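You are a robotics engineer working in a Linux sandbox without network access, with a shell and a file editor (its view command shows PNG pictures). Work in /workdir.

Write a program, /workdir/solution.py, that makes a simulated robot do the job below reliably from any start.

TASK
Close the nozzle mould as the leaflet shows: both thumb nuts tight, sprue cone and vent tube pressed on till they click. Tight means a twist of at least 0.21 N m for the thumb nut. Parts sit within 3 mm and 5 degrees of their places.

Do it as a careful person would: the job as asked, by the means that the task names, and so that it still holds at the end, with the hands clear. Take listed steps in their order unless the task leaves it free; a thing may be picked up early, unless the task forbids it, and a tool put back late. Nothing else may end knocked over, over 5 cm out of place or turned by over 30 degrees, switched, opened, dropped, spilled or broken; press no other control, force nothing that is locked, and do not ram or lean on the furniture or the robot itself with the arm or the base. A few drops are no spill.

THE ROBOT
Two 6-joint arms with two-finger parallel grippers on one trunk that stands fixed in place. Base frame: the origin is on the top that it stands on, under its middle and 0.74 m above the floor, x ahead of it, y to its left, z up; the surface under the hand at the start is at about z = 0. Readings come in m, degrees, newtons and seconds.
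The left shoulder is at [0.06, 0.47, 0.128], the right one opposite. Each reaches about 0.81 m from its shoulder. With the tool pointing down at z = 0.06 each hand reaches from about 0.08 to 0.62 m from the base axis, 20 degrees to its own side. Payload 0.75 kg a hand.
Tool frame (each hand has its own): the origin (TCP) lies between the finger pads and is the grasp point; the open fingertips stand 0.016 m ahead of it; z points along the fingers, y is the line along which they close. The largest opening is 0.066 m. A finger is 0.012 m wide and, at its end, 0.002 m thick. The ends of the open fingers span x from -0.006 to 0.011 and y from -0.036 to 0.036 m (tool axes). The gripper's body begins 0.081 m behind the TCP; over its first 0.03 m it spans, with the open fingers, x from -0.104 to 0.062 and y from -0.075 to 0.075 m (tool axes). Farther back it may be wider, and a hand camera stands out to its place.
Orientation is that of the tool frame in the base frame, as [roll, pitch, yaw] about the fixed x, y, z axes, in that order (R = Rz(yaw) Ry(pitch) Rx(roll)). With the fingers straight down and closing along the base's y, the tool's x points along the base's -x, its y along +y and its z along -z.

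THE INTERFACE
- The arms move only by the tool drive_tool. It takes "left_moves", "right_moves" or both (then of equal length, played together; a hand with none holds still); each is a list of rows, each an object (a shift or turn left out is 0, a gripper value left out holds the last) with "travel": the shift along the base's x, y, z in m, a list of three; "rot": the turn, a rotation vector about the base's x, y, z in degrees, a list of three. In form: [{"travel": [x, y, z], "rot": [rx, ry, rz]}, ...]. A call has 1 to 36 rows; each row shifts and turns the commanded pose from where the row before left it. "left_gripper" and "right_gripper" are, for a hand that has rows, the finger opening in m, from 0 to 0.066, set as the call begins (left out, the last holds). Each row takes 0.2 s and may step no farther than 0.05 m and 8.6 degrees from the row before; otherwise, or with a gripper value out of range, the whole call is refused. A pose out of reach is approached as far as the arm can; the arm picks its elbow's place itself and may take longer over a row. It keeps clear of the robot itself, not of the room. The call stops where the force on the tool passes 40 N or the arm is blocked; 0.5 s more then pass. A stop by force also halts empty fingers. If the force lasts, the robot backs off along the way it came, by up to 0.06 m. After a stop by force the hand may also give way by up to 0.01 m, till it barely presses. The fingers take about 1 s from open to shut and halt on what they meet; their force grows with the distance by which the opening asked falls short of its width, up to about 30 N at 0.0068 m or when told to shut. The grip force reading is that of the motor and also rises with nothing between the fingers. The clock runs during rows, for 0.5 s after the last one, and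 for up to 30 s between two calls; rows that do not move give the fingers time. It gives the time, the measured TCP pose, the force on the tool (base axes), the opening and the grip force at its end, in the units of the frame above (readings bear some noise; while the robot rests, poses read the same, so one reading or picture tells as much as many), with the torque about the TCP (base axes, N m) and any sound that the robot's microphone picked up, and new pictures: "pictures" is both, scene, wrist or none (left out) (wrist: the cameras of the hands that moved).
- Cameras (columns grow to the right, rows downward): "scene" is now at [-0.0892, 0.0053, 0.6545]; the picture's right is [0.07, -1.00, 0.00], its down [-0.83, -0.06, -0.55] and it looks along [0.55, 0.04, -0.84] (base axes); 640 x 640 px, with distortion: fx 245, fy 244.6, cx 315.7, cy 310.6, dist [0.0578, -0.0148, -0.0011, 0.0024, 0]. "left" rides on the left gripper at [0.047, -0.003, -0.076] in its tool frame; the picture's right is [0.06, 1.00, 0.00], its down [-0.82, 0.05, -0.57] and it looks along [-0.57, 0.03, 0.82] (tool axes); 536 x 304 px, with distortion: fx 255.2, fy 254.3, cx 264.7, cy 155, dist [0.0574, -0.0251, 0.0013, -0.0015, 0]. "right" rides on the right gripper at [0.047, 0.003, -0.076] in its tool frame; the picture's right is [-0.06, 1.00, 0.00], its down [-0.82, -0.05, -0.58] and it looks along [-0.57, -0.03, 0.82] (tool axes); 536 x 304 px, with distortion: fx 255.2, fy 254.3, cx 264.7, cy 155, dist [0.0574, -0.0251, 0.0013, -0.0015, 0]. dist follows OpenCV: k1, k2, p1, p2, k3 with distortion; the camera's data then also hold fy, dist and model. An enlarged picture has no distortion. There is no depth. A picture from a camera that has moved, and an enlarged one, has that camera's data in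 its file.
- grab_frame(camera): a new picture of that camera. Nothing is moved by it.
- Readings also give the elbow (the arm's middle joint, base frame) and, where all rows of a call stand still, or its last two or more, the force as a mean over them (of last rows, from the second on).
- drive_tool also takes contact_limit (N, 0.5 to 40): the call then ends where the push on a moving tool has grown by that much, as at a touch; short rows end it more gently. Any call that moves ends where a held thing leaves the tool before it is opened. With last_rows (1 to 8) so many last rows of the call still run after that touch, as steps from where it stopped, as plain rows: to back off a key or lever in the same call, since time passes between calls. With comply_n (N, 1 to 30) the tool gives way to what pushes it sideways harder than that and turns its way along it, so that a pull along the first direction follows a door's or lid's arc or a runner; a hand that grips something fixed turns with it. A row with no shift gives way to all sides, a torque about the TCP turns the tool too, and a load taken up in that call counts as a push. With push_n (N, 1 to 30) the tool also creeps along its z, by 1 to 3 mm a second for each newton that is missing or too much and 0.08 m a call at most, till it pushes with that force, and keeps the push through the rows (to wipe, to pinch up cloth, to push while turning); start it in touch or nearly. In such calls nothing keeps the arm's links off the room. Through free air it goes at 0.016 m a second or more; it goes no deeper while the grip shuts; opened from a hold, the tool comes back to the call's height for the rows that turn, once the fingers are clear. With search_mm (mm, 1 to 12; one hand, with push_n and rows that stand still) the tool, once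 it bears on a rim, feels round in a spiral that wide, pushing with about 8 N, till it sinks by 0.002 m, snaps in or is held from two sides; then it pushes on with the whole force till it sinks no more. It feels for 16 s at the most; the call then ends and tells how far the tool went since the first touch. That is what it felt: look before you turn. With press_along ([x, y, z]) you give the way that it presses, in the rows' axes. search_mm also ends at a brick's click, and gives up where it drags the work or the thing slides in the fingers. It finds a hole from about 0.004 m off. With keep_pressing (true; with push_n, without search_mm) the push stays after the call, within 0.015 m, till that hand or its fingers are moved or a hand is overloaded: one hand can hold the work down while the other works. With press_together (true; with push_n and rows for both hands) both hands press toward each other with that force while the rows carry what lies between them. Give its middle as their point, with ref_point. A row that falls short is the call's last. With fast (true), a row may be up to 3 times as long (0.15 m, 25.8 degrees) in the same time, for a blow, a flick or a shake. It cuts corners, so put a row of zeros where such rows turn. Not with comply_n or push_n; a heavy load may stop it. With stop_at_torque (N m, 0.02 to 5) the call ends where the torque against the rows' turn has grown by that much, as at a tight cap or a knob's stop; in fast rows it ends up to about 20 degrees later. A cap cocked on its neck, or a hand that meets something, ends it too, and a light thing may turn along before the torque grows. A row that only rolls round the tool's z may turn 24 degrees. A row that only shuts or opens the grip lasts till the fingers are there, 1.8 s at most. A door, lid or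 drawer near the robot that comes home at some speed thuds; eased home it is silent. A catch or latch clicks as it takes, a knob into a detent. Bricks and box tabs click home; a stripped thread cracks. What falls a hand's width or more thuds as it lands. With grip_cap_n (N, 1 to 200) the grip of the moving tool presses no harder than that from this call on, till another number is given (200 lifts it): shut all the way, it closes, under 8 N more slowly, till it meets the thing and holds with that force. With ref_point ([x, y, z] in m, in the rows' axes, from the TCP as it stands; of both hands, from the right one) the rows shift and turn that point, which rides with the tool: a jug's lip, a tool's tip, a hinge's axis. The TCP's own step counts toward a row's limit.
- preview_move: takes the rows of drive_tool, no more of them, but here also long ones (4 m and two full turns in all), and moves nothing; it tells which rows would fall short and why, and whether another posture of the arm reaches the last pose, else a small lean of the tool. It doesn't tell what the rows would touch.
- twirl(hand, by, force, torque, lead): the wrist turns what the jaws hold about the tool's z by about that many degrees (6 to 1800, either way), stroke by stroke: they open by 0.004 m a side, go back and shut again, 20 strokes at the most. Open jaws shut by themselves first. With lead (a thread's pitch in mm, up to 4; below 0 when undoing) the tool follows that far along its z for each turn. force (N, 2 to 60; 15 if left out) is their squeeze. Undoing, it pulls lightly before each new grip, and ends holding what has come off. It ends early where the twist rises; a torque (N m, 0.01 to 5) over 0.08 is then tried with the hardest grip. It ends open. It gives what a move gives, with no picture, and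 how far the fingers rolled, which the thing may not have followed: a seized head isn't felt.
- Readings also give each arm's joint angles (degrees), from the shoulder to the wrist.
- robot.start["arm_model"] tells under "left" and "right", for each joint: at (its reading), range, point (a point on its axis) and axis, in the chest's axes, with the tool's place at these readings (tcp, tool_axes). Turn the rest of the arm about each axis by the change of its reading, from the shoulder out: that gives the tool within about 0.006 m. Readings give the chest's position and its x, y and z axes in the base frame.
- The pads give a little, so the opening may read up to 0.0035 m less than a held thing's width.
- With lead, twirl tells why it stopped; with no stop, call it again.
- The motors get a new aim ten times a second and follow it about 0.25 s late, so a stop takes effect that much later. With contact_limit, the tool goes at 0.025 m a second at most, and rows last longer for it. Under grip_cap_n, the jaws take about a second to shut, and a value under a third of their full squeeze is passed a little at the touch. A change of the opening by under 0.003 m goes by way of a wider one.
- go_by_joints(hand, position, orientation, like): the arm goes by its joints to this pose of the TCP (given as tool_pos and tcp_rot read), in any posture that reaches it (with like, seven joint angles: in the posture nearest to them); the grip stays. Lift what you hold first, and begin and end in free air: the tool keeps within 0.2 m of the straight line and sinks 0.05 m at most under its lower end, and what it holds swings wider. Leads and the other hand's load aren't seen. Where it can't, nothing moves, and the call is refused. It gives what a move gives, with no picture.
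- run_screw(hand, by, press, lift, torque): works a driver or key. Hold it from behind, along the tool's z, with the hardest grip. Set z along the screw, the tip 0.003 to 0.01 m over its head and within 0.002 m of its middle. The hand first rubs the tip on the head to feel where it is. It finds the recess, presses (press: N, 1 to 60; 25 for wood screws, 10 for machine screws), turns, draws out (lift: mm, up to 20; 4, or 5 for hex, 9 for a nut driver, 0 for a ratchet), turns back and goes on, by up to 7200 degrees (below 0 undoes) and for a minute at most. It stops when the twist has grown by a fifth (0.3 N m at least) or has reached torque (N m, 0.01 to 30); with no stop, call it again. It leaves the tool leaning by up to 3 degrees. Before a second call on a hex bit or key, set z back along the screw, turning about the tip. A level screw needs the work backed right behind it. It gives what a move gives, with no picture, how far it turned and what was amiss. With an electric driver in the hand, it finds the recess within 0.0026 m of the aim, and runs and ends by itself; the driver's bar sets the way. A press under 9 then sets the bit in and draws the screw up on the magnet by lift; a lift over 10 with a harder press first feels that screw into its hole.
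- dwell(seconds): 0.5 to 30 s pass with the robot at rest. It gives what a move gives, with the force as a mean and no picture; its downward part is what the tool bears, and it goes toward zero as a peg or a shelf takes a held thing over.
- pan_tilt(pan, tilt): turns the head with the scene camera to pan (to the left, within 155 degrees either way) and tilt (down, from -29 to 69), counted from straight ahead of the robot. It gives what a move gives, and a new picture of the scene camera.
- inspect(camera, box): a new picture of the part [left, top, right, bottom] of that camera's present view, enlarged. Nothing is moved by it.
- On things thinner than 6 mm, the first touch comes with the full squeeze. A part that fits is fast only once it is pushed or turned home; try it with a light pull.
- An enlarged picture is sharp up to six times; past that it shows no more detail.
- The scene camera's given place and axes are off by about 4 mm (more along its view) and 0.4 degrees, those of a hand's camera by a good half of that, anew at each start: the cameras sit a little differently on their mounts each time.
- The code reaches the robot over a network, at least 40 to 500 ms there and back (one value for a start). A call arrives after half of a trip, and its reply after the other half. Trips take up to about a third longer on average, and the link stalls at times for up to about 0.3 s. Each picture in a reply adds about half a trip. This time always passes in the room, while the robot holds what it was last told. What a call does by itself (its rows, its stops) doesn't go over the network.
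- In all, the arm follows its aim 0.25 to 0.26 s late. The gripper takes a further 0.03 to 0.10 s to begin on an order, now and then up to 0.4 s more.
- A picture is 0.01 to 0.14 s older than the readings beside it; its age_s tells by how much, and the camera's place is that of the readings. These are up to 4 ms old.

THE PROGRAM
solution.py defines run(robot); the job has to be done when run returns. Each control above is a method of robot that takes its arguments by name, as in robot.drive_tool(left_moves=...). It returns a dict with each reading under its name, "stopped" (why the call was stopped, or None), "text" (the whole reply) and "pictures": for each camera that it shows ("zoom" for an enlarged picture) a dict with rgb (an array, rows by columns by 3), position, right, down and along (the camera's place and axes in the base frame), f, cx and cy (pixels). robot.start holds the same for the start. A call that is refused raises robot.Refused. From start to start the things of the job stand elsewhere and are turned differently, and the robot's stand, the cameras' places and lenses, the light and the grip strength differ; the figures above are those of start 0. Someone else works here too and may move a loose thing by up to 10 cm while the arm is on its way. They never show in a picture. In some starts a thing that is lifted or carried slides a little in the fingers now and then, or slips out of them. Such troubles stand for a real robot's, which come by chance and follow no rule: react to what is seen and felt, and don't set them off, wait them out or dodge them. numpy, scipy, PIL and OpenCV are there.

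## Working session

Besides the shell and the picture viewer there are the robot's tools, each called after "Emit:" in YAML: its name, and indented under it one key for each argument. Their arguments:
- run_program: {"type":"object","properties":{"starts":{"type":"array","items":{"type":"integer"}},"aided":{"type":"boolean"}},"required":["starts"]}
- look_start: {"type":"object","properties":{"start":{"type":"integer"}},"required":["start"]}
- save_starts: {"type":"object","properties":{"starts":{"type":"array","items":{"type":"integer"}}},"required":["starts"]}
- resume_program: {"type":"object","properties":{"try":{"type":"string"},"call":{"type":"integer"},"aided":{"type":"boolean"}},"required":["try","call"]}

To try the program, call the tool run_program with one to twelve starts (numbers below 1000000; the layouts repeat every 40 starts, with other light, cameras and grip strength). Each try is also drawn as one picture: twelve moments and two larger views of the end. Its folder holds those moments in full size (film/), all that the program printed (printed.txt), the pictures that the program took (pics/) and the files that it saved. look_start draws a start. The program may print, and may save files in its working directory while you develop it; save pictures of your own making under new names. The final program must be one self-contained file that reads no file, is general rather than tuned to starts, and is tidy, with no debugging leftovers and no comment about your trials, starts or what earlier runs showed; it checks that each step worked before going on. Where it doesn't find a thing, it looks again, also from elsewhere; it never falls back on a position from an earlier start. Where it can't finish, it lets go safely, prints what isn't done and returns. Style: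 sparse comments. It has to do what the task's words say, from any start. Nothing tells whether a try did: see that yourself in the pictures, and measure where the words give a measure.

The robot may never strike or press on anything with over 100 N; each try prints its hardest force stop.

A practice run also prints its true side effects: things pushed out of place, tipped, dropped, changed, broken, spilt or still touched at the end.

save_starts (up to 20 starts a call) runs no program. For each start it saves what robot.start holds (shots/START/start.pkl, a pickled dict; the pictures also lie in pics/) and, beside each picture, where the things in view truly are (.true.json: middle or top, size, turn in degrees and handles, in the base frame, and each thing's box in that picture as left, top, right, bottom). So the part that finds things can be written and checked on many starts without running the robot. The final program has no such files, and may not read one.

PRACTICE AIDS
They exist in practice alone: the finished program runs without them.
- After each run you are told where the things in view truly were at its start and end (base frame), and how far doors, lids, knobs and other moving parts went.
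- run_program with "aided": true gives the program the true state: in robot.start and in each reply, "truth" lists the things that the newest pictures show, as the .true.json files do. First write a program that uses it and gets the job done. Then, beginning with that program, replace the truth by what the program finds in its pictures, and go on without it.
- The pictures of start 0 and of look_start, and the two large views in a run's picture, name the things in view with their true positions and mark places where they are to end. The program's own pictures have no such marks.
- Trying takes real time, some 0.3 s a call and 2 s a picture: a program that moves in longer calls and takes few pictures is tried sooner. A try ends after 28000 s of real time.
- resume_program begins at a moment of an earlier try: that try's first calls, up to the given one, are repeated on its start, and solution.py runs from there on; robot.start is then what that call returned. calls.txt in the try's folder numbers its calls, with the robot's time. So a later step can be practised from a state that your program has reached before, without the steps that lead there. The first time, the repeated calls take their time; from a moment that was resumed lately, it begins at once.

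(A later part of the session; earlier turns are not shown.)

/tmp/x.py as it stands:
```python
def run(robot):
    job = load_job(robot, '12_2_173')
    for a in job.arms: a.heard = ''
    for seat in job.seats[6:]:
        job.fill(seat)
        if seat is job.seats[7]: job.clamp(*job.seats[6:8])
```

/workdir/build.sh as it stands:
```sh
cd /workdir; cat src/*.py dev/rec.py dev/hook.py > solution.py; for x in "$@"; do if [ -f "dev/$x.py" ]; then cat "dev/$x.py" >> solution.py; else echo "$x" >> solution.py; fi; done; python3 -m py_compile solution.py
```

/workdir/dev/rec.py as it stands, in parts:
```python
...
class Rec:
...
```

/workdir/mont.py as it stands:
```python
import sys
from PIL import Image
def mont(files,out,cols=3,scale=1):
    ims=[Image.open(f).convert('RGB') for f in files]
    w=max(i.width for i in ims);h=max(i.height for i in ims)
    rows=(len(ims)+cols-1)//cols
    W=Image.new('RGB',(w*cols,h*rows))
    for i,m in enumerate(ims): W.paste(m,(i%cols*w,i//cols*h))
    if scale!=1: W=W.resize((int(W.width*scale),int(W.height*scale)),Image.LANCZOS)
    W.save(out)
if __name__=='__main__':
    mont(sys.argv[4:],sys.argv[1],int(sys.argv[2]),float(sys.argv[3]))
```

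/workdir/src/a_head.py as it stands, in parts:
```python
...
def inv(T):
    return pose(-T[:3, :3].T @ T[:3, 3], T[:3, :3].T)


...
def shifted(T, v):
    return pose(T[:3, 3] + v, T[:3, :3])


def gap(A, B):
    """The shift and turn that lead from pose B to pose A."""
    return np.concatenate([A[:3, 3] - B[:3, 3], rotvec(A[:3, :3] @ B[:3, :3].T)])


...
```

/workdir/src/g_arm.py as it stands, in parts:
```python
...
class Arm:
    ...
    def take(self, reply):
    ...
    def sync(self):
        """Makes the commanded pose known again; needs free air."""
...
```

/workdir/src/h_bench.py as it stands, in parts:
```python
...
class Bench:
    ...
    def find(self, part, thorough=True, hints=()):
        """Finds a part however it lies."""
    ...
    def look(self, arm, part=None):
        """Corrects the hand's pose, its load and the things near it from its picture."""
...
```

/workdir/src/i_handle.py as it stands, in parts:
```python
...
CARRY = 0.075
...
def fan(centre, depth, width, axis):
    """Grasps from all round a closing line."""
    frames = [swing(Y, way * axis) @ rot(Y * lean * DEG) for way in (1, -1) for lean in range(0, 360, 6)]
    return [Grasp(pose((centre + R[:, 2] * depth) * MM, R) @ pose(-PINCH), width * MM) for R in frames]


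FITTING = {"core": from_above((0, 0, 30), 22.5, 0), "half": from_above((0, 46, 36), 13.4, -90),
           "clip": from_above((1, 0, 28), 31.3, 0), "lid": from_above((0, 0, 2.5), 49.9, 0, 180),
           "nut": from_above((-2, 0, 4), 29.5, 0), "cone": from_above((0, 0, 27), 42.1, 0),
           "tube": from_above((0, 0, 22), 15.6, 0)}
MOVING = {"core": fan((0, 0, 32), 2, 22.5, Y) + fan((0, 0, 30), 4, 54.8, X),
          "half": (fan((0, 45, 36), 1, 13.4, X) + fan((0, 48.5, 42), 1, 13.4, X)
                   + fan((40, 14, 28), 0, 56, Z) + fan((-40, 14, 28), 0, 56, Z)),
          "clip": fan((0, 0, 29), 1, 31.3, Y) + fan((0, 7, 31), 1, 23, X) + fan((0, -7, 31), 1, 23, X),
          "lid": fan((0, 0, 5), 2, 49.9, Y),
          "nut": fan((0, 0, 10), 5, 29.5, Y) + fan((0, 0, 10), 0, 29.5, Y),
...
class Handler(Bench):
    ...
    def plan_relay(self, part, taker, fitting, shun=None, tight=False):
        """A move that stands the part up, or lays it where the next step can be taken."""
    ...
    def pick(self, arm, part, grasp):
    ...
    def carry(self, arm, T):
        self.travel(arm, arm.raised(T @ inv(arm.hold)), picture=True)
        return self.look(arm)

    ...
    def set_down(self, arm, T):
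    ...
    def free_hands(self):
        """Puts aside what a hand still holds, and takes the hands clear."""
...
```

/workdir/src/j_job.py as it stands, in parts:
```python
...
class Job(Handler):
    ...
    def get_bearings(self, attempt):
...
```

```bash
cd /workdir && cat src/i_handle.py
```

```text
# ---------------------------------------------------------------- picking and setting down

PINCH = np.array([3.2, 0, 16.7]) * MM  # the middle between the fingertips, in tool axes
CARRY = 0.075


class Grasp:
    """The tool's pose in a part's axes, and the part's width there."""

    def __init__(self, T, width, spare=0.018):
        self.T, self.width = T, width
        self.pinch, self.opening = apply(T, PINCH), min(width + spare, OPEN)


def from_above(pinch, width, *headings):
    return [Grasp(pose(np.array(pinch) * MM, pointing_down(h * DEG)) @ pose(-PINCH), width * MM) for h in headings]


def fan(centre, depth, width, axis):
    """Grasps from all round a closing line."""
    frames = [swing(Y, way * axis) @ rot(Y * lean * DEG) for way in (1, -1) for lean in range(0, 360, 6)]
    return [Grasp(pose((centre + R[:, 2] * depth) * MM, R) @ pose(-PINCH), width * MM) for R in frames]


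FITTING = {"core": from_above((0, 0, 30), 22.5, 0), "half": from_above((0, 46, 36), 13.4, -90),
           "clip": from_above((1, 0, 28), 31.3, 0), "lid": from_above((0, 0, 2.5), 49.9, 0, 180),
           "nut": from_above((-2, 0, 4), 29.5, 0), "cone": from_above((0, 0, 27), 42.1, 0),
           "tube": from_above((0, 0, 22), 15.6, 0)}
MOVING = {"core": fan((0, 0, 32), 2, 22.5, Y) + fan((0, 0, 30), 4, 54.8, X),
          "half": (fan((0, 45, 36), 1, 13.4, X) + fan((0, 48.5, 42), 1, 13.4, X)
                   + fan((40, 14, 28), 0, 56, Z) + fan((-40, 14, 28), 0, 56, Z)),
          "clip": fan((0, 0, 29), 1, 31.3, Y) + fan((0, 7, 31), 1, 23, X) + fan((0, -7, 31), 1, 23, X),
          "lid": fan((0, 0, 5), 2, 49.9, Y),
          "nut": fan((0, 0, 10), 5, 29.5, Y) + fan((0, 0, 10), 0, 29.5, Y),
          "cone": fan((0, 0, 33), 4, 42.1, Y) + fan((0, 0, 5), 3, 24.1, Y),
          "tube": fan((0, 0, 24), 2.5, 15.6, Y)}


def above_table(T):
    """Which tool poses point down and keep the hand off the table."""
    def lowest(points):
        return (T[..., 2, :3] @ np.transpose(points)).min(-1) + T[..., 2, 3]

    tips = [PINCH + [x, y, 0] for x in (-0.005, 0.005) for y in (-0.028, 0.028)]
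    return (T[..., 2, 2] < -0.5) & (abs(T[..., 2, 1]) < 0.7) & (lowest(PALM.hull) > 0.01) & (lowest(tips) > 1.4 * MM)


def backed(T, distance):
    return T @ pose(-Z * distance)


class Handler(Bench):
    def ease(self, arm, T):
        """How far a tool pose is from the arm's limits: 1 is comfortable, below 0 out of reach."""
        low, high = arm.link.limits.T
        least = 25 * DEG
        for V in (T, shifted(T, Z * 0.03)):
            q = arm.joints(V, 8 * DEG)
            if q is None:
                return -1.0
            least = min(least, np.min(q - low), np.min(high - q), q[2] / 2, q[4] - 15 * DEG)
        return least / (25 * DEG)

    def room(self, arm, T, part, opening):
        q, fingers, others = arm.joints(T), arm.fingers(T, opening), self.standing(part)
        hand = arm.frame(q)[1:] + [Body(PALM, backed(T, 0.03))]
        return min(clearance(fingers, others, 0.02), clearance(hand, others, 0.03) - 0.008,
                   clearance(hand + fingers, MAST, 0.05) - 0.018, arm.off_foot(q, opening))

    def choices(self, arm, part, grasps, T, least, easy=0.0):
        """For each grasp that can take the part at this pose, the best of the poses in which it looks the same."""
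        twins = T @ part.twins
        for grasp in grasps:
            tools, options = twins @ grasp.T, []
            possible = np.flatnonzero(above_table(tools))
            hand = arm.fingers(grasp.T, grasp.opening) + [Body(PALM, grasp.T)]
            for k in possible if len(possible) and clearance(hand, [part.at(np.eye(4))], 0.01) > MM else ():
                ease = self.ease(arm, tools[k])
                room = self.room(arm, tools[k], part, grasp.opening) if ease > easy else -1
                if room > least:
                    worth = ease + room / 0.01 - 0.1 * abs(arm.joints(tools[k])[5]) - 10 * abs(tools[k][2, 1])
                    options.append((worth, k))
            if options:
                yield twins[max(options)[1]], grasp

    def free_spots(self, part, rest, arm, shun=None):
        spots = np.mgrid[0.07:0.5:0.015, -0.45:0.52:0.015, 0.01:0.02].reshape(3, -1).T
        others = self.standing(part) + MAST + [arm.foot]
        room = (np.min([b.distance(spots) - 0.08 * (b is shun) for b in others], 0)
                - norm(apply(rest, part.shape.hull)[:, :2]).max())
        far = norm((spots - arm.link.shoulder)[:, :2])
        worth = (np.minimum(room, 0.045) - 0.2 * np.maximum(abs(far - 0.38) - 0.08, 0)
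                 - 0.02 * norm(spots - part.middle))
        chosen = []
        for k in np.argsort(-worth):
            if room[k] > 0.015 and 0.24 < far[k] < 0.55 and (not chosen or norm(chosen - spots[k]).min() > 0.025):
                chosen.append(spots[k] * [1, 1, 0])
        return chosen

    def places(self, arm, part, T, grasp, rest, spots, least):
        """The poses in which a part, taken at pose T, can be laid down."""
        reach = 0.55 + 0.2 * np.sin(tilt_of(rest @ grasp.T))
        for spot in [s for s in spots if norm((s - arm.link.shoulder)[:2]) < reach][:45]:
            for turn in sorted(range(-165, 181, 15), key=abs):
                V = upright(*spot, yaw_of(T @ inv(rest)) + turn * DEG) @ rest
                if self.ease(arm, V @ grasp.T) > 0.55 and self.room(arm, V @ grasp.T, part, grasp.opening) > least:
                    yield V

    def plan_relay(self, part, taker, fitting, shun=None, tight=False):
        """A move that stands the part up, or lays it where the next step can be taken."""
        def suiting(grasps, rests):
            return [g for g in grasps if any(above_table(r @ g.T) and abs((r @ g.T)[2, 1]) < 0.1 for r in rests)]

        lying = part.nearest_rest(part.T)[1]
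        arms = sorted(self.arms, key=lambda arm: norm(arm.link.shoulder - part.middle) - 0.2 * (arm is taker))
        margins = [(-0.001, 0.008)] if tight else [(0.008, 0.018), (0.002, 0.018)]
        for (least, spare), (turns, rest) in product(margins, [r for r in part.rests if r[0] <= lying]):
            grasps = [Grasp(g.T, g.width, spare) for g in suiting(MOVING[part.kind], [rest])]
            wanted = suiting(grasps, [r for n, r in part.rests if n < turns]) if turns else fitting
            ranked = sorted(grasps, key=lambda g: round((rest @ g.T)[2, 2], 2) + (g.width != grasps[0].width))
            for grasp, arm in product(ranked if wanted else (), arms):
                follower = arm if turns else taker
                for T, _ in self.choices(arm, part, [grasp], part.T, least):
                    spots = self.free_spots(part, rest, follower, shun)
                    for V in self.places(arm, part, T, grasp, rest, spots, least):
                        if any(self.choices(follower, part, wanted, V, max(least + 0.004, 0.006), 0.7)):
                            return part, arm, T, grasp, V
                    if shun or (lying and not turns):
                        for V in self.places(arm, part, T, grasp, rest, self.free_spots(part, rest, arm, shun), least):
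                            return part, arm, T, grasp, V
        return None

    def plan_clearing(self, part):
        """A move that takes a loose neighbour away from the part."""
        near = {p: clearance([part], [p], 0.09) for p in self.standing(part) if p.kind in MOVING and not p.seat}
        for other in sorted((p for p in near if near[p] < 0.09), key=near.get):
            if plan := self.plan_relay(other, self.left, FITTING[other.kind], part):
                return plan
        return None

    def fetch(self, part, takers):
        """Brings the part into one of the takers' hands, by one of its grasps."""
        for _ in range(9):
            for arm, grasps in takers:
                options = list(self.choices(arm, part, grasps, part.T, 0.003))
                if options:
                    part.T, grasp = min(options, key=lambda o: abs(arm.joints(o[0] @ o[1].T)[5]))
                    self.pick(arm, part, grasp)
                    return arm
            plan = (self.plan_relay(part, *takers[0]) or self.plan_clearing(part)
                    or self.plan_relay(part, *takers[0], tight=True))
            if not plan:
                raise Trouble(f"there is no way to take the {part.kind}")
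            moved, arm, moved.T, grasp, place = plan
            note('relay', arm.side, moved.kind, place[:2, 3], 'leans', 180 - tilt_of(moved.T @ grasp.T) / DEG, 180 - tilt_of(place @ grasp.T) / DEG, 'tilts', tilt_of(moved.T) / DEG, tilt_of(place) / DEG, grasp.width / MM)
            self.pick(arm, moved, grasp)
            self.set_down(arm, place)
        raise Trouble(f"the {part.kind} did not come within reach")

    def pick(self, arm, part, grasp):
        self.tune(arm)
        arm.grip(grasp.opening)
        over = np.max((grasp.pinch - part.shape.hull) @ grasp.T[:3, 2]) + 0.008
        self.travel(arm, arm.raised(backed(part.T @ grasp.T, over + 0.035), 0.07), picture=True)
        for back in (over, 0, 0, 0, None):
            if part not in self.look(arm, part):
                raise Lost(f"the {part.kind} is not where it was")
            miss = apply(inv(arm.T) @ part.T, grasp.pinch) - PINCH
            note('pick', part.kind, miss / MM)
            if back is None or (norm(miss[:2]) < 1.3 * MM and abs(miss[2]) < 1.8 * MM):
                break
            arm.move(arm.raised(backed(part.T @ grasp.T, back)), picture=True)
        hold, ideal = inv(arm.T) @ part.T, inv(grasp.T)
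        arm.grip(0)
        note('gripped', arm.width / MM, grasp.width / MM, arm.reply[arm.side + '_finger_force'])
        if not -0.005 < arm.width - grasp.width < 0.003:
            raise Lost(f"the fingers did not get the {part.kind}")
        R = rot(Y * gap(hold, ideal)[4]) @ ideal[:3, :3]
        arm.load, arm.hold = part, pose(apply(hold, grasp.pinch) * [1, 0, 1], R) @ pose(-grasp.pinch)
        self.lift(arm, Z * CARRY)
        self.look(arm)

    def lift(self, arm, way):
        """Takes the hand away, slowly at first."""
        if abs(arm.q[5]) > ROLL + DEG:
            arm.roll(np.clip(arm.q[5], -ROLL, ROLL) - arm.q[5])
        start = arm.aim = arm.T
        near = arm.raised(shifted(start, unit(way) * 0.028))
        far = arm.raised(shifted(start, way), CARRY)
        arm.drive(arm.line(near, step=0.008) + arm.line(far, near, 0.02), picture=True)
        if arm.adrift:
            arm.sync()

    def carry(self, arm, T):
        self.travel(arm, arm.raised(T @ inv(arm.hold)), picture=True)
        return self.look(arm)

    def lowered(self, arm, T):
        """The tool's pose with its load at T, leaning less if the hand would meet the table."""
        for _ in range(30):
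            tool = T @ inv(arm.hold)
            if Body(PALM, tool).hull[:, 2].min() > 0.008:
                break
            T = arm.load.landed(nudged(T, np.r_[0, 0, 0, unit(np.cross(Z, tool[:3, 2])) * DEG]))
        return tool

    def set_down(self, arm, T):
        part = arm.load
        self.carry(arm, shifted(T, Z * CARRY))
        arm.move(shifted(self.lowered(arm, T), Z * 0.012), picture=True)
        self.look(arm)
        self.let_down(arm, T)
        if part not in self.look(arm, part):
            raise Lost(f"the {part.kind} does not lie where it was put")

    def let_down(self, arm, T):
        arm.move(shifted(self.lowered(arm, T), -Z * 0.002), step=0.004, free=False)
        arm.load.T, arm.load = arm.load.nearest_rest(arm.T @ arm.hold)[2], None
        self.let_go(arm)

    def let_go(self, arm, distance=0.07):
        arm.grip(arm.width + 0.013)
        self.lift(arm, -arm.T[:3, 2] * distance)

    def free_hands(self):
        """Puts aside what a hand still holds, and takes the hands clear."""
        for arm in self.arms:
            if arm.holding:
                self.lift(arm, Z * max(0.03, 0.16 - arm.T[2, 3]))
                part, T = arm.load, arm.T @ arm.hold
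                up = max((part.nearest_rest(T)[2] @ part.twins)[:, 2, :3], key=T[2, :3].dot)
                rest = part.landed(pose(R=swing(up, Z)) @ pose(-part.shape.middle))
                grasp = Grasp(inv(arm.hold), arm.width)
                place = next(self.places(arm, part, T, grasp, rest, self.free_spots(part, rest, arm), 0.002), None)
                if place is None:
                    raise Trouble(f"there is no room to put the {part.kind} down")
                self.travel(arm, arm.raised(shifted(place, Z * CARRY) @ inv(arm.hold)))
                self.let_down(arm, place)
            elif arm.aim is not arm.home:
                arm.load = None
                self.let_go(arm, 0.07 if arm.T[2, 3] < 0.14 else 0.03)
```

```bash
cd /workdir && cat src/j_job.py; cat dev/rec.py dev/hook.py dev/drop.py
```

```text
# ---------------------------------------------------------------- the job

TIGHT = 0.34  # N m beyond the wrist's own friction


class Seat:
    """A part's place on a base part, and the points over it, in mm, where it has to find a narrow way."""

    def __init__(self, name, base, place, yaws, gates, clear=None):
        self.name, self.kind, self.base, self.yaws = name, name.split()[-1], base, yaws
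        self.place, self.gates = np.array(place) * MM, np.array(gates) * MM
        self.clear = np.array(clear or gates[0]) * MM
        self.yaw, self.part = yaws[0], None
        self.snaps, self.clicked = self.kind in ("cone", "tube"), False

    def turned(self, yaw):
        return self.base.T @ upright(*self.place, yaw * DEG)

    @property
    def T(self):
        return self.turned(self.yaw)

    def miss(self, T):
        return gap(inv(self.T) @ T, np.eye(4))

    def holds(self, part):
        miss = min((self.miss(T) for T in part.T @ part.twins), key=lambda m: norm(m[3:]))
        height = THREAD + 0.002 if self.kind == "nut" else 0.0025
        return (norm(miss[:2]) < 0.0026 and abs(miss[2]) < height and norm(miss[3:5 if part.round else 6]) < 4 * DEG
                and self.clicked == self.snaps)


class Job(Handler):
    def __init__(self, robot):
        super().__init__(robot)
        plate, lid = self.plate, self.lid
        stud = STUD_TOP - DECK
        self.seats = [
            Seat("core", plate, (0, 0, DECK), (0, 180), [(0, 0, 15)]),
            Seat("far half", plate, (0, 0, DECK), (0,), [(0, -0.5, 8)], (0, 2, 50)),
            Seat("near half", plate, (0, 0, DECK), (180,), [(0, 0, 8)], (0, 4, 56)),
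            Seat("right clip", plate, (60.2, 0, DECK), (0,), [(1.1, 0, 54)], (-1.5, 0, stud)),
            Seat("left clip", plate, (-60.2, 0, DECK), (180,), [(1.1, 0, 54)], (-1.5, 0, stud)),
            Seat("lid", plate, (0, 0, DECK + 56), (0,), [(0, 0, stud - 56), (0, 0, 10)]),
            Seat("right nut", plate, (STUD, 0, DECK + 66), (90, 45, 135, 0), [(0, 0, stud - 66)]),
            Seat("left nut", plate, (-STUD, 0, DECK + 66), (90, 45, 135, 0), [(0, 0, stud - 66)]),
            Seat("sprue cone", lid, (SPRUE, 0, 10), (90, -90, 45, 0), [(0, 0, 10)]),
            Seat("vent tube", lid, (VENT, 0, 10), (135, -135, 180, 90), [(0, 0, 10)])]
        self.clamped = False

    def do(self):
        for arm in self.arms:
            arm.sync()
        self.retry("finding the mould", self.get_bearings, 3)
        for seat in self.seats[:8]:
            self.fill(seat)
        self.clamp(*self.seats[6:8])
        for seat in self.seats[8:]:
            self.fill(seat)

    def retry(self, name, step, tries):
        for attempt in range(tries):
            try:
                if attempt:
                    self.free_hands()
                if attempt and self.mould():
                    self.follow_mould()
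                return step(attempt)
            except (Trouble, self.robot.Refused) as trouble:
                print(f"{name}: {trouble}")
                note('TROUBLE', name, trouble)
                if STRICT: raise
        raise Trouble(f"{name} failed")

    def get_bearings(self, attempt):
        for part in self.things:
            part.T = None
        self.survey()
        if self.plate.T is None:
            raise Trouble("the base plate is not seen")
        if self.plate.T[1, 0] > 0:
            self.plate.T = turned(self.plate, 180).T
        self.tune(self.left)

    def fill(self, seat):
        loose = [p for p in self.things if p.kind == seat.kind and not p.seat]
        part = min(loose, key=lambda p: np.inf if p.T is None else p.T[1, 3])

        def step(attempt):
            note('=====', seat.name, self.left.reply['t'])
            if attempt or part.T is None:
                hints = [part.T, seat.T] if part.seat else []
                part.T = part.seat = None
                if not self.find(part, hints=hints):
                    raise Trouble(f"the {part.kind} is not found")
                self.review()
            if not seat.holds(part):
                self.fit(self.fetch(part, self.takers(seat)), seat)
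            part.seat = seat
            if seat.kind == "nut":
                self.run_down(seat, part)
            else:
                T = min(part.T @ part.twins, key=lambda T: norm(seat.miss(T)[3:]))
                part.T = upright(*T[:2, 3], seat.T[2, 3], yaw_of(T))
            seat.part = part

        self.retry(seat.name, step, 8)

    def takers(self, seat):
        """The arms that work well at a seat, each with its grasps."""
        ease = {arm: [(max(self.ease(arm, seat.turned(yaw) @ grasp.T) for yaw in seat.yaws), grasp)
                      for grasp in FITTING[seat.kind]] for arm in self.arms}
        for least in (0.8, 0.55, 0):
            takers = [(arm, [grasp for e, grasp in ease[arm] if e > least]) for arm in self.arms]
            takers = [(arm, grasps) for arm, grasps in takers if grasps]
            if takers:
                return takers
        raise Trouble(f"the place of the {seat.name} is out of reach")

    def bring(self, arm, seat, offset, step=0.012, stir=0.0, free=True, hold=None):
        """Moves the load to a point over its seat, and tells where the cameras then show it."""
        path = arm.line(seat.T @ pose(offset) @ inv(arm.hold if hold is None else hold), step=step)
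        path[:-1] = [shifted(T, rot(Z * 0.45 * k) @ X * stir * np.sin(1.2 * k)) for k, T in enumerate(path[:-1])]
        arm.drive(path, free, picture=True)
        seat.clicked |= seat.snaps and "snap" in arm.heard
        self.look_at_mould(arm)
        if seat.kind == "lid":
            self.look_from_head(arm)
        miss = seat.miss(arm.T @ arm.hold)
        note('gauge', miss / U, 'aim', seat.miss(arm.aim @ arm.hold)[:3] / MM, 'F', arm.reply.get(arm.side + '_mean force'), sound(arm.reply))
        return miss

    def work_in(self, arm, seat, gate, rise):
        """Feels the load through a narrow place."""
        depth = {"clip": 0.014, "nut": 0.007}.get(seat.kind, 0.008)
        start = np.r_[(seat.clear if seat.kind == "half" else gate)[:2], gate[2] + rise]
        for attempt in range(7):
            self.bring(arm, seat, start)
            miss = self.bring(arm, seat, gate + Z * 0.004, 0.005)
            if norm(miss[:2] - gate[:2]) > 1.6 * MM and attempt % 3 == 0:
                continue
            miss = self.bring(arm, seat, gate - Z * depth, 0.0007, min(1 + 0.4 * attempt, 2.5) * MM, False)
            if miss[2] + abs(miss[4]) * STUD * MM * (seat.kind == "lid") < gate[2] - depth + 0.0045:
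                return miss
        raise Trouble(f"the {seat.name} does not go on")

    def push_home(self, arm, seat, miss):
        hold, height = arm.hold, THREAD * (seat.kind == "nut")
        for extra in (0.002, 0.006, 0.011, 0.016, 0.021, None):
            heel = min(miss[3], 0) * 0.03 * (seat.kind == "half")
            if seat.clicked if seat.snaps else miss[2] + heel < height + 2 * MM:
                return miss
            if extra:
                stir = (extra > 0.005) * MM
                step = 0.001 if stir or seat.snaps else 0.004
                miss = self.bring(arm, seat, Z * (height - extra), step, stir, False, hold)
        raise Trouble(f"the {seat.name} does not go home")

    def release(self, arm, seat, part):
        """Lets go of a part on the mould and measures it."""
        self.let_go(arm, 0.11)
        arm.grip(OPEN, picture=True)
        T = self.examine(arm, part, spread([0.15, 0.15, 2], [1, 1, 8]) if part.kind == "nut" else spread(2, 2))
        if T is None:
            raise Lost(f"the {seat.name} is not seen in its place")
        part.T = T
        note('SEATED', seat.name, seat.miss(T) / U)
        if not seat.holds(part):
            raise Trouble(f"the {seat.name} does not sit right")

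    def fit(self, arm, seat):
        part, arm.heard = arm.load, ""
        seat.yaw = max(seat.yaws, key=lambda yaw: round(min(self.ease(arm, seat.turned(yaw) @ inv(arm.hold)), 0.5), 1))
        self.carry(arm, seat.T @ pose(seat.clear + Z * max(0.018, 0.115 - seat.T[2, 3] - seat.clear[2])))
        if seat.clear[2] > seat.gates[0][2]:
            self.bring(arm, seat, seat.clear + Z * 0.008)
        for gate, rise in zip(seat.gates, (0.013, 0.008)):
            miss = self.work_in(arm, seat, gate, rise)
        miss = self.push_home(arm, seat, miss)
        for push in (0.001, 0.002, 0.0035):
            if seat.kind == "clip" and miss[0] > MM:
                miss = self.bring(arm, seat, -X * push, free=False)
        if seat.kind == "nut":
            self.start_nut(arm, seat, part)
        else:
            T = arm.T @ arm.hold
            part.T, part.seat, arm.load = upright(*T[:2, 3], seat.T[2, 3], yaw_of(T)), seat, None
        self.release(arm, seat, part)

    def start_nut(self, arm, seat, nut):
        """Catches the thread by turning about the stud, wherever the nut sits in the fingers."""
        angle = min(80 * DEG, ROLL - 2 * DEG - arm.q[5])
        start = inv(seat.T) @ arm.aim
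        arm.drive([seat.T @ upright(0, 0, 0, -a) @ start for a in np.linspace(0, angle, 11)], free=False)
        nut.T = upright(*seat.T[:2, 3], seat.T[2, 3] + THREAD - LEAD * angle, yaw_of(arm.T @ arm.hold))
        nut.seat, arm.load = seat, None
        arm.grip(0.046, picture=True)
        self.centre(arm, nut)
        self.wind(arm, nut)

    def wind(self, arm, nut):
        """Screws a nut to just above the lid; farther down it would tip the lid."""
        while (angle := (nut.seat.miss(nut.T)[2] - 0.4 * MM) / LEAD) > 10 * DEG:
            if arm.q[5] + min(angle, np.pi) > ROLL:
                self.turn_back(arm, nut)
            self.turn_nut(arm, nut, min(angle, ROLL - arm.q[5]), LEAD)

    def run_down(self, seat, nut):
        for _ in range(4):
            if seat.miss(nut.T)[2] < 1.4 * MM:
                return
            arm = self.straddle(nut)
            self.wind(arm, nut)
            self.release(arm, seat, nut)
        raise Trouble(f"the {seat.name} does not run down")

    def turn_nut(self, arm, nut, angle, lead=0.0):
        width = FITTING["nut"][0].width
        if not arm.roll(angle, 0 if arm.width > width + 0.003 else None, lead=lead) or abs(arm.width - width) > 0.004:
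            raise Trouble(f"the fingers lost the {nut.seat.name}")
        nut.T = nut.T @ upright(0, 0, -LEAD * angle, -angle)
        note('turn', angle / DEG, arm.twist, arm.width / MM, arm.reply[arm.side + '_ft_force'], sound(arm.reply))

    def round_nut(self, arm, nut, roll):
        """The tool's pose on a nut's axis with its flats between the fingers, nearest to this roll of the wrist."""
        poses = nut.T @ nut.twins @ pose(Z * (PINCH[2] + 0.005), pointing_down(0))
        options = [(abs(q[5] - roll), k) for k, T in enumerate(poses) if (q := arm.joints(T)) is not None]
        if not options:
            raise NoWay(f"the {nut.seat.name} is out of reach")
        return poses[min(options)[1]]

    def centre(self, arm, nut):
        for slack in (1, 1, 1.2, 1.5, 2, 2.5):
            self.look_at_mould(arm, nut)
            goal = self.round_nut(arm, nut, arm.q[5])
            miss = gap(goal, arm.T) / slack
            note('centre', miss * slack / U)
            if norm(miss[:2]) < 1.3 * MM and abs(miss[2]) < 2 * MM and norm(miss[3:5]) < 1.5 * DEG:
                return
            arm.move(goal, 0.006, picture=True)
        raise Trouble(f"the fingers do not come round the {nut.seat.name}")

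    def turn_back(self, arm, nut, spare=0):
        arm.roll(-((arm.q[5] + ROLL - spare) // nut.period) * nut.period, 0.04, picture=True)
        self.centre(arm, nut)

    def straddle(self, nut):
        arm = self.takers(nut.seat)[0][0]
        nut.T = upright(*nut.seat.T[:2, 3], nut.T[2, 3], yaw_of(nut.T))
        self.tune(arm)
        arm.grip(0.042)
        self.travel(arm, arm.raised(backed(self.round_nut(arm, nut, -110 * DEG), 0.03)), picture=True)
        self.centre(arm, nut)
        return arm

    def tighten(self, nut, torque, back):
        arm = self.straddle(nut)
        arm.roll(4 * DEG)
        idle, twist, angle = np.clip(arm.twist, 0.02, 0.15), 0.0, 0.0
        while twist < torque:
            if angle > 4 * np.pi:
                raise Trouble(f"the {nut.seat.name} does not get tight")
            if arm.q[5] > ROLL - 8 * DEG:
                self.turn_back(arm, nut, back)
            step = (8 if angle and twist < 0.08 else 3) * DEG
            self.turn_nut(arm, nut, step)
            twist, angle = arm.twist - idle, angle + step
        note('TIGHT', nut.seat.name, idle, twist, angle / DEG)
        if back:
            self.turn_nut(arm, nut, -back)
        self.release(arm, nut.seat, nut)

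    def clamp(self, first, second):
        """Levels the lid between the nuts, then tightens both."""
        for seat, torque, back in ((second, 0.12, 45 * DEG), (first, TIGHT, 0), (second, TIGHT, 0)):
            self.retry(f"tightening the {seat.name}", lambda _: self.tighten(seat.part, torque, back), 4)
        self.clamped = True


def run(robot):
    job = Job(robot)
    try:
        job.do()
    except Trouble as trouble:
        undone = [seat.name for seat in job.seats if not seat.part] + ["tightening"] * (not job.clamped)
        print(f"Stopped: {trouble}. Not done: {', '.join(undone)}.")
    try:
        job.free_hands()
        for arm in job.arms:
            job.park(arm)
    except (Trouble, robot.Refused) as trouble:
        print(f"The hands stay where they are: {trouble}.")

import pickle as _pickle
class Rec:
    def __init__(self, robot):
        self._r = robot; self.start = robot.start; self.Refused = robot.Refused
        self._f = open('log.pkl', 'wb'); self.tag = ''; self.n = 0; self.truth = []
        self._put('start', {}, robot.start)
    def _put(self, name, kw, r):
        r = dict(r)
        r['pictures'] = {k: {a: (cv2.imencode('.png', b)[1] if a == 'rgb' else b) for a, b in v.items()} for k, v in r.get('pictures', {}).items()}
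        _pickle.dump((self.n, name, self.tag, kw, r), self._f); self._f.flush()
    def __getattr__(self, name):
        def call(**kw):
            r = getattr(self._r, name)(**kw)
            self.n += 1
            if r.get('truth') and r.get('pictures'): self.truth = r['truth']
            self._put(name, kw, r)
            return r
        return call
def load_log(path):
    out = []
    with open(path, 'rb') as f:
        while True:
            try: e = _pickle.load(f)
            except EOFError: break
            for v in e[4]['pictures'].values(): v['rgb'] = cv2.imdecode(v['rgb'], 1)
            out.append(e)
    return out

import os as _os
U = np.array([MM] * 3 + [DEG] * 3)
STRICT = False
_rec = None
def _fmt(x):
    if isinstance(x, dict): return '{' + ' '.join(f'{k}:{_fmt(v)}' for k, v in x.items()) + '}'
    if isinstance(x, (list, tuple, np.ndarray)): return '[' + ' '.join(_fmt(v) for v in x) + ']'
    if isinstance(x, (float, np.floating)): return f'{x:.2f}' if abs(x) < 1 else f'{x:.1f}'
    return str(x)
def note(*a):
    if _rec: open('notes.txt', 'a').write(f'{_rec.n} ' + ' '.join(_fmt(x) for x in a) + '\n')
def sound(r):
    return [l for l in r['text'].split('\n') if l and not l.startswith(('t:', 'left_', 'right_', 'chest', 'head', 'left joints', 'right joints'))]
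def shot(view, bodies, others, name, *a):
    note('  ' + name, *a)
    if not _rec: return
    _os.makedirs('dbg', exist_ok=True)
    k = 1.5 if view.size[0] < 600 else 1.0
    im = cv2.resize((255 * (view.rgb.clip(0, 255) / 255) ** 0.7).astype(np.uint8), None, fx=k, fy=k, interpolation=cv2.INTER_CUBIC)
    for b in bodies:
        t = Trace(view, b, list(others) + list(bodies), spacing=5)
        if len(t.uv) < 1: continue
        t.search(3, 0.25); m, w = t.match(1.0)
        for u, mm, ww in zip(t.uv, m, w):
            cv2.circle(im, tuple((((u + 0.5) * k - 0.5) * 16).round().astype(int).tolist()), 14, (0, 255, 0) if abs(mm) < 1 and ww > 0.03 else (255, 0, 255), -1, cv2.LINE_AA, 4)
    cv2.imwrite(f'dbg/{_rec.n:03d}_{name}.jpg', im[:, :, ::-1])
_run = run
def run(robot):
    global _rec
    _rec = Rec(robot)
    _run(_rec)
def load_job(robot, name):
    global _rec
    _rec = Rec(robot)
    class Un(_pickle.Unpickler):
        def find_class(self, module, n):
            return globals()[n] if module == 'solmod' else super().find_class(module, n)
    job = Un(open(f'/workdir/states/{name}.pkl', 'rb')).load()
    for o in (job, *job.arms): o.robot = _rec
    return job
def truth(kind, p):
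    ts = [t for t in (_rec.truth if _rec else []) if kind in t['name'].split()]
    if not ts: return None
    t = min(ts, key=lambda t: norm(np.array(t['centre']) - p))
    return ('TRUE', (np.array(t['centre']) - p) / MM, t.get('tilt'))

# dev harness: lets parts fall on purpose to practise the recovery
DROPS, DROP_KINDS, DROP_SEED, DROP_SHARE = 3, "core half clip lid nut cone tube", 0, (0.1, 1.0)
_carry = Job.carry
def _dropping(self, arm, T):
    if not hasattr(self, 'todo'):
        self.rng = np.random.default_rng(int(abs(sum(self.robot.start['left_tool_pos'])) * 1e4) + DROP_SEED)
        self.todo = list(self.rng.permutation(DROP_KINDS.split())[:DROPS])
        print('will drop', *self.todo)
    part = arm.load
    if part.kind not in self.todo or (part.kind in ('half', 'clip', 'nut') and self.rng.random() < 0.3):
        return _carry(self, arm, T)
    self.todo.remove(part.kind)
    for other in self.arms:
        if other is not arm:
            self.park(other)
    path = arm.route(arm.raised(T @ inv(arm.hold)), self.obstacles(arm))
    arm.drive(path[:1 + int(len(path) * self.rng.uniform(*DROP_SHARE))])
    for _ in range(30):
        a = self.rng.uniform(0, 2 * np.pi)
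        V = nudged(arm.aim, np.r_[0, 0, 0.005, np.array([np.cos(a), np.sin(a), 0]) * self.rng.uniform(5, 45) * DEG])
        q = arm.joints(V, 10 * DEG)
        if q is not None and clearance(arm.bodies(q), self.obstacles(arm)) > 0.008 and arm.off_foot(q, OPEN) > 0.005:
            arm.move(V)
            break
    note('DROP', part.kind, part.at(arm.T @ arm.hold).middle / MM, 180 - tilt_of(arm.T) / DEG)
    arm.grip(OPEN)
    arm.grip(0)
    arm.order, arm.aim, arm.adrift = arm.order, arm.T, True
    raise Trouble('dropped on purpose')
Job.carry = _dropping
```

```bash
cd /workdir && grep -l "no way to take" runs/0{19,2}*/printed.txt; grep -il "crack" runs/02*/notes.txt runs/02*/calls.txt | head; cat dev/t_plan.py; cat dev/n.sh; for r in 021 022 023 024; do for d in runs/${r}_*; do grep -h -E "slipped|not seen in the fingers|left the tool" $d/printed.txt | sed "s|^|$(basename $d) |"; done; done | cut -c1-150; python3 -m pyflakes --version; python3 -m pycodestyle --version
```

```text
runs/019_start11/printed.txt
runs/019_start13/printed.txt
runs/019_start31/printed.txt
runs/020_start11/printed.txt
runs/020_start23/printed.txt
runs/020_start31/printed.txt
exec(open('/workdir/dev/lib.py').read())
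np.set_printoptions(precision=2)
K=dict(KIND,leaflet='leaflet')
class R: pass
def make(s):
    r=R(); r.start=pickle.load(open(f'/workdir/shots/{s}/start.pkl','rb')); th={}
    for c in ('scene','left','right'):
        for t in json.load(open(f'/workdir/shots/{s}/pics/000_{c}.true.json'))['things']: th[tuple(t['centre'])]=t
    J=Job(r)
    for t in th.values():
        for p in J.things:
            if p.kind==K.get(t['name']) and p.T is None: p.T=true_pose(t,p.shape); p.T[2,3]=0; break
    if J.plate.T is None: J.plate.T=upright(0.28,0.1,0,-90*DEG)
    if J.plate.T[1,0]>0: J.plate.T=turned(J.plate,180).T
    return J
def chain(J,p,seat):
    out=''
    tk=J.takers(seat)
    for _ in range(7):
        d=[a for a,g in tk if list(J.choices(a,p,g,p.T,0.003))]
        if d: return out+('R' if d[0] is J.right else '')
        _,arm,T,gr,V=J.plan_relay(p,*tk[0]) or exec("raise Trouble()"); out+=f'{arm.side[0]}{180-tilt_of(T@gr.T)/DEG:.0f}/{180-tilt_of(V@gr.T)/DEG:.0f}>'
        p.T=V
    return out+'LOOP'
if __name__=='__main__' and 'plan' in sys.argv[0]:
  for s in map(int,sys.argv[1:]) if sys.argv[1:] else range(40):
    J=make(s); t0=time.time(); out=[]
    for seat in J.seats:
        loose=[p for p in J.things if p.kind==seat.kind and not p.seat and p.T is not None]
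        if not loose or seat.base.T is None: out.append(seat.kind+'?'); continue
        p=min(loose,key=lambda p:p.T[1,3])
        try:
            t1=time.time(); c=chain(J,p,seat)
            if c: out.append(p.kind+':'+c+(f'({time.time()-t1:.0f}s)' if time.time()-t1>3 else ''))
        except Trouble as e: out.append(f'!!{seat.name} {e} {p.T[:2,3]}')
        p.T=seat.T; p.seat=seat
    print(s,round(time.time()-t0),' '.join(out),flush=True)
# n.sh run start from to
awk -v a=$3 -v b=$4 '$1>=a && $1<=b' /workdir/runs/$(printf %03d $1)_start$2/notes.txt | grep -v "${5:-  look\|  hold\| review \|  confirm\| pick \|  exam}" | cut -c1-230
021_start68 near half: the half slipped out
021_start70 far half: the left arm was stopped on its way: stopped in row 9 (left hand): the held thing left the tool; the commanded pose is now the m
021_start70 far half: the left arm was stopped on its way: stopped in row 8 (left hand): the held thing left the tool; the commanded pose is now the m
022_start40 near half: the left arm was stopped on its way: stopped in row 9 (left hand): the held thing left the tool; the commanded pose is now the 
022_start79 left clip: the left arm was stopped on its way: stopped in row 9 (left hand): the held thing left the tool; the commanded pose is now the 
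022_start79 lid: the left arm was stopped on its way: stopped in row 17 (left hand): the held thing left the tool; the commanded pose is now the measu
023_start50 right clip: the left arm was stopped on its way: stopped in row 9 (left hand): the held thing left the tool; the commanded pose is now the
023_start50 left nut: the right arm was stopped on its way: stopped in row 9 (right hand): the held thing left the tool; the commanded pose is now the
023_start53 far half: the left arm was stopped on its way: stopped in row 9 (left hand): the held thing left the tool; the commanded pose is now the m
023_start53 right clip: the right arm was stopped on its way: stopped in row 9 (right hand): the held thing left the tool; the commanded pose is now t
023_start56 right nut: the left arm was stopped on its way: stopped in row 7 (left hand): the held thing left the tool; the commanded pose is now the 
023_start57 right clip: the clip is not seen in the fingers
023_start59 right nut: the right arm was stopped on its way: stopped in row 9 (right hand): the held thing left the tool; the commanded pose is now th
023_start60 core: the left arm was stopped on its way: stopped in row 7 (left hand): the held thing left the tool; the commanded pose is now the measu
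023_start60 core: the left arm was stopped on its way: stopped in row 9 (left hand): the held thing left the tool; the commanded pose is now the measu
024_start64 far half: the left arm was stopped on its way: stopped in row 9 (left hand): the held thing left the tool; the commanded pose is now the m
024_start71 far half: the left arm was stopped on its way: stopped in row 9 (left hand): the held thing left the tool; the commanded pose is now the m
python3.13: No module named pyflakes
python3.13: No module named pycodestyle
```

```bash
cd /workdir && for d in 019_start11 019_start13 019_start31 020_start11 020_start23 020_start31; do echo == $d; grep "no way" runs/$d/printed.txt | sort | uniq -c; grep -E "DROP" runs/$d/notes.txt; grep CONFIRM runs/$d/notes.txt | tail -1 | cut -c1-220; ls runs/$d/dbg | grep confirm0 | tail -1; done; python3 mont.py /tmp/m.png 3 0.7 $(for d in 019_start11 019_start13 019_start31 020_start11 020_start23 020_start31; do echo runs/$d/dbg/$(ls runs/$d/dbg | grep confirm0 | tail -1); done)
```

```text
== 019_start11
      7 lid: there is no way to take the lid
38 DROP core [180.1 -29.0 128.1] 15.3
183 DROP lid [372.0 217.0 156.5] 18.3
312 CONFIRM lid [[0.95 170.6] [0.95 170.6] [0.95 9.4] [0.83 9.3]] [398.6 212.9 11.3] off rest 9.4 -1.1 [TRUE [-0.58 -2.9 10.7] 10]
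312_confirm0.jpg
== 019_start13
      7 core: there is no way to take the core
32 DROP core [325.1 100.7 145.3] 17.2
180 CONFIRM core [[0.86 179.9] [0.86 179.9] [0.86 179.9] [0.86 179.9]] [212.4 187.1 26.2] off rest 0.06 1.1 [TRUE [-3.4 0.94 -1.2] 180]
180_confirm0.jpg
== 019_start31
      7 sprue cone: there is no way to take the cone
120 DROP clip [280.0 92.1 169.6] 10.0
318 DROP nut [284.9 220.5 160.4] 26.9
572 DROP cone [171.1 -132.2 108.8] 26.4
680 CONFIRM cone [[0.87 179.7] [0.41 7.1] [0.34 78.7] [0.30 72.0]] [130.4 -28.7 18.8] off rest 0.32 -0.29 [TRUE [0.60 -0.32 0.17] 180]
680_confirm0.jpg
== 020_start11
      7 lid: there is no way to take the lid
38 DROP core [179.9 -34.7 128.3] 15.1
182 DROP lid [372.9 217.2 155.2] 18.2
311 CONFIRM lid [[1.0 9.4] [0.97 170.7] [0.97 170.7] [0.95 170.7]] [405.8 206.6 20.8] off rest 9.4 0.13 [TRUE [-2.8 -2.6 0.16] 9]
311_confirm0.jpg
== 020_start23
      7 sprue cone: there is no way to take the cone
91 DROP half [303.7 299.9 196.1] 35.5
212 DROP lid [274.9 149.8 157.1] 42.2
461 DROP cone [289.5 157.7 146.0] 28.9
589 CONFIRM cone [[0.66 86.7] [0.66 86.7] [0.64 93.1] [0.60 93.2]] [-9.6 23.3 20.5] off rest 3.3 -0.00 [TRUE [306.6 128.7 78.5] 0]
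589_confirm0.jpg
== 020_start31
      7 left nut: there is no way to take the nut
169 DROP clip [116.6 17.6 99.9] 36.4
363 DROP nut [282.9 223.0 157.4] 27.3
476 CONFIRM nut [[0.80 6.4] [0.80 6.0] [0.79 4.9] [0.79 5.9]] [331.2 169.8 22.1] off rest 6.4 13.3 [TRUE [1.8 0.16 -0.11] 5]
476_confirm0.jpg
```

View /tmp/m.png

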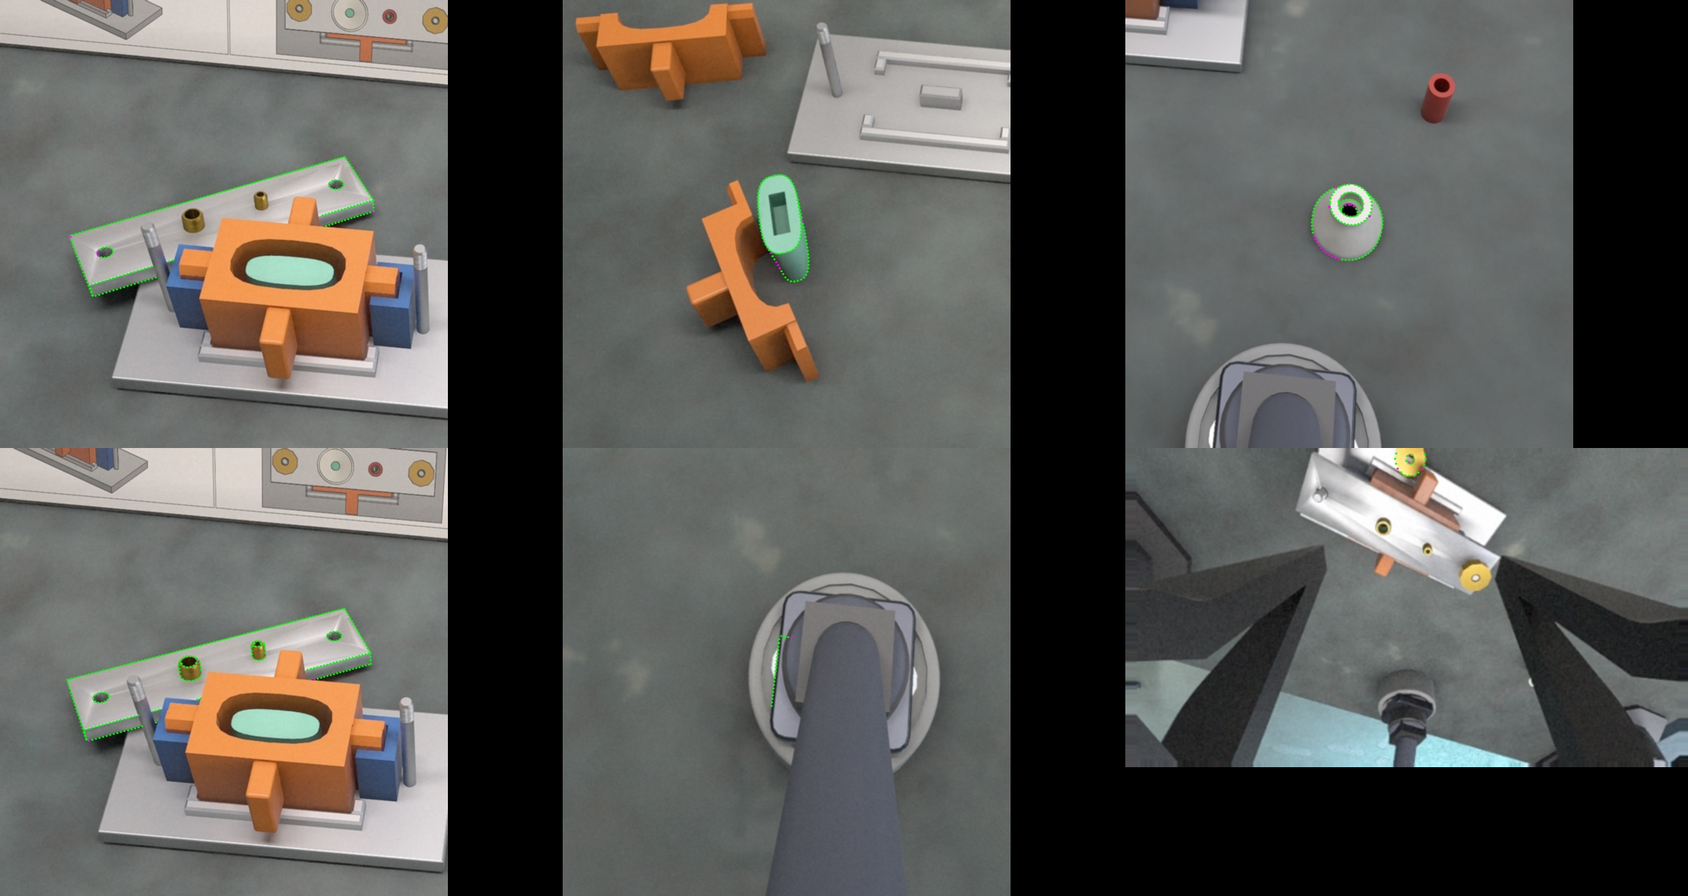

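```bash
cd /workdir && cat > dev/exp5.py <<'EOF'

def run(robot):
    global _rec
    _rec = Rec(robot)
    job = Job(_rec)
    for arm in job.arms:
        arm.sync()
    job.get_bearings(0)
    lid = job.lid
    for x in (40, 60, 82):
        try:
            MOVING['lid'] = fan((x, 0, 5), 2, 49.9, Y) + fan((-x, 0, 5), 2, 49.9, Y)
            plan = job.plan_relay(lid, job.left, FITTING['lid'], shun=job.plate)
            moved, arm, moved.T, grasp, place = plan
            job.pick(arm, moved, grasp)
            print(x, arm.side, 'hold', (gap(arm.hold, inv(grasp.T)) / U).round(1))
            r = _rec.dwell(seconds=3); arm.take(r)
            job.look(arm)
            print(x, 'hold later', (gap(arm.hold, inv(grasp.T)) / U).round(1))
            job.carry(arm, shifted(place, Z * CARRY))
            print(x, 'hold carried', (gap(arm.hold, inv(grasp.T)) / U).round(1))
            job.set_down(arm, place)
        except Trouble as t:
            print(x, t)
            job.free_hands()
            lid.T = None
            job.find(lid)
EOF
sh build.sh exp5
```

```text
(no output)
```

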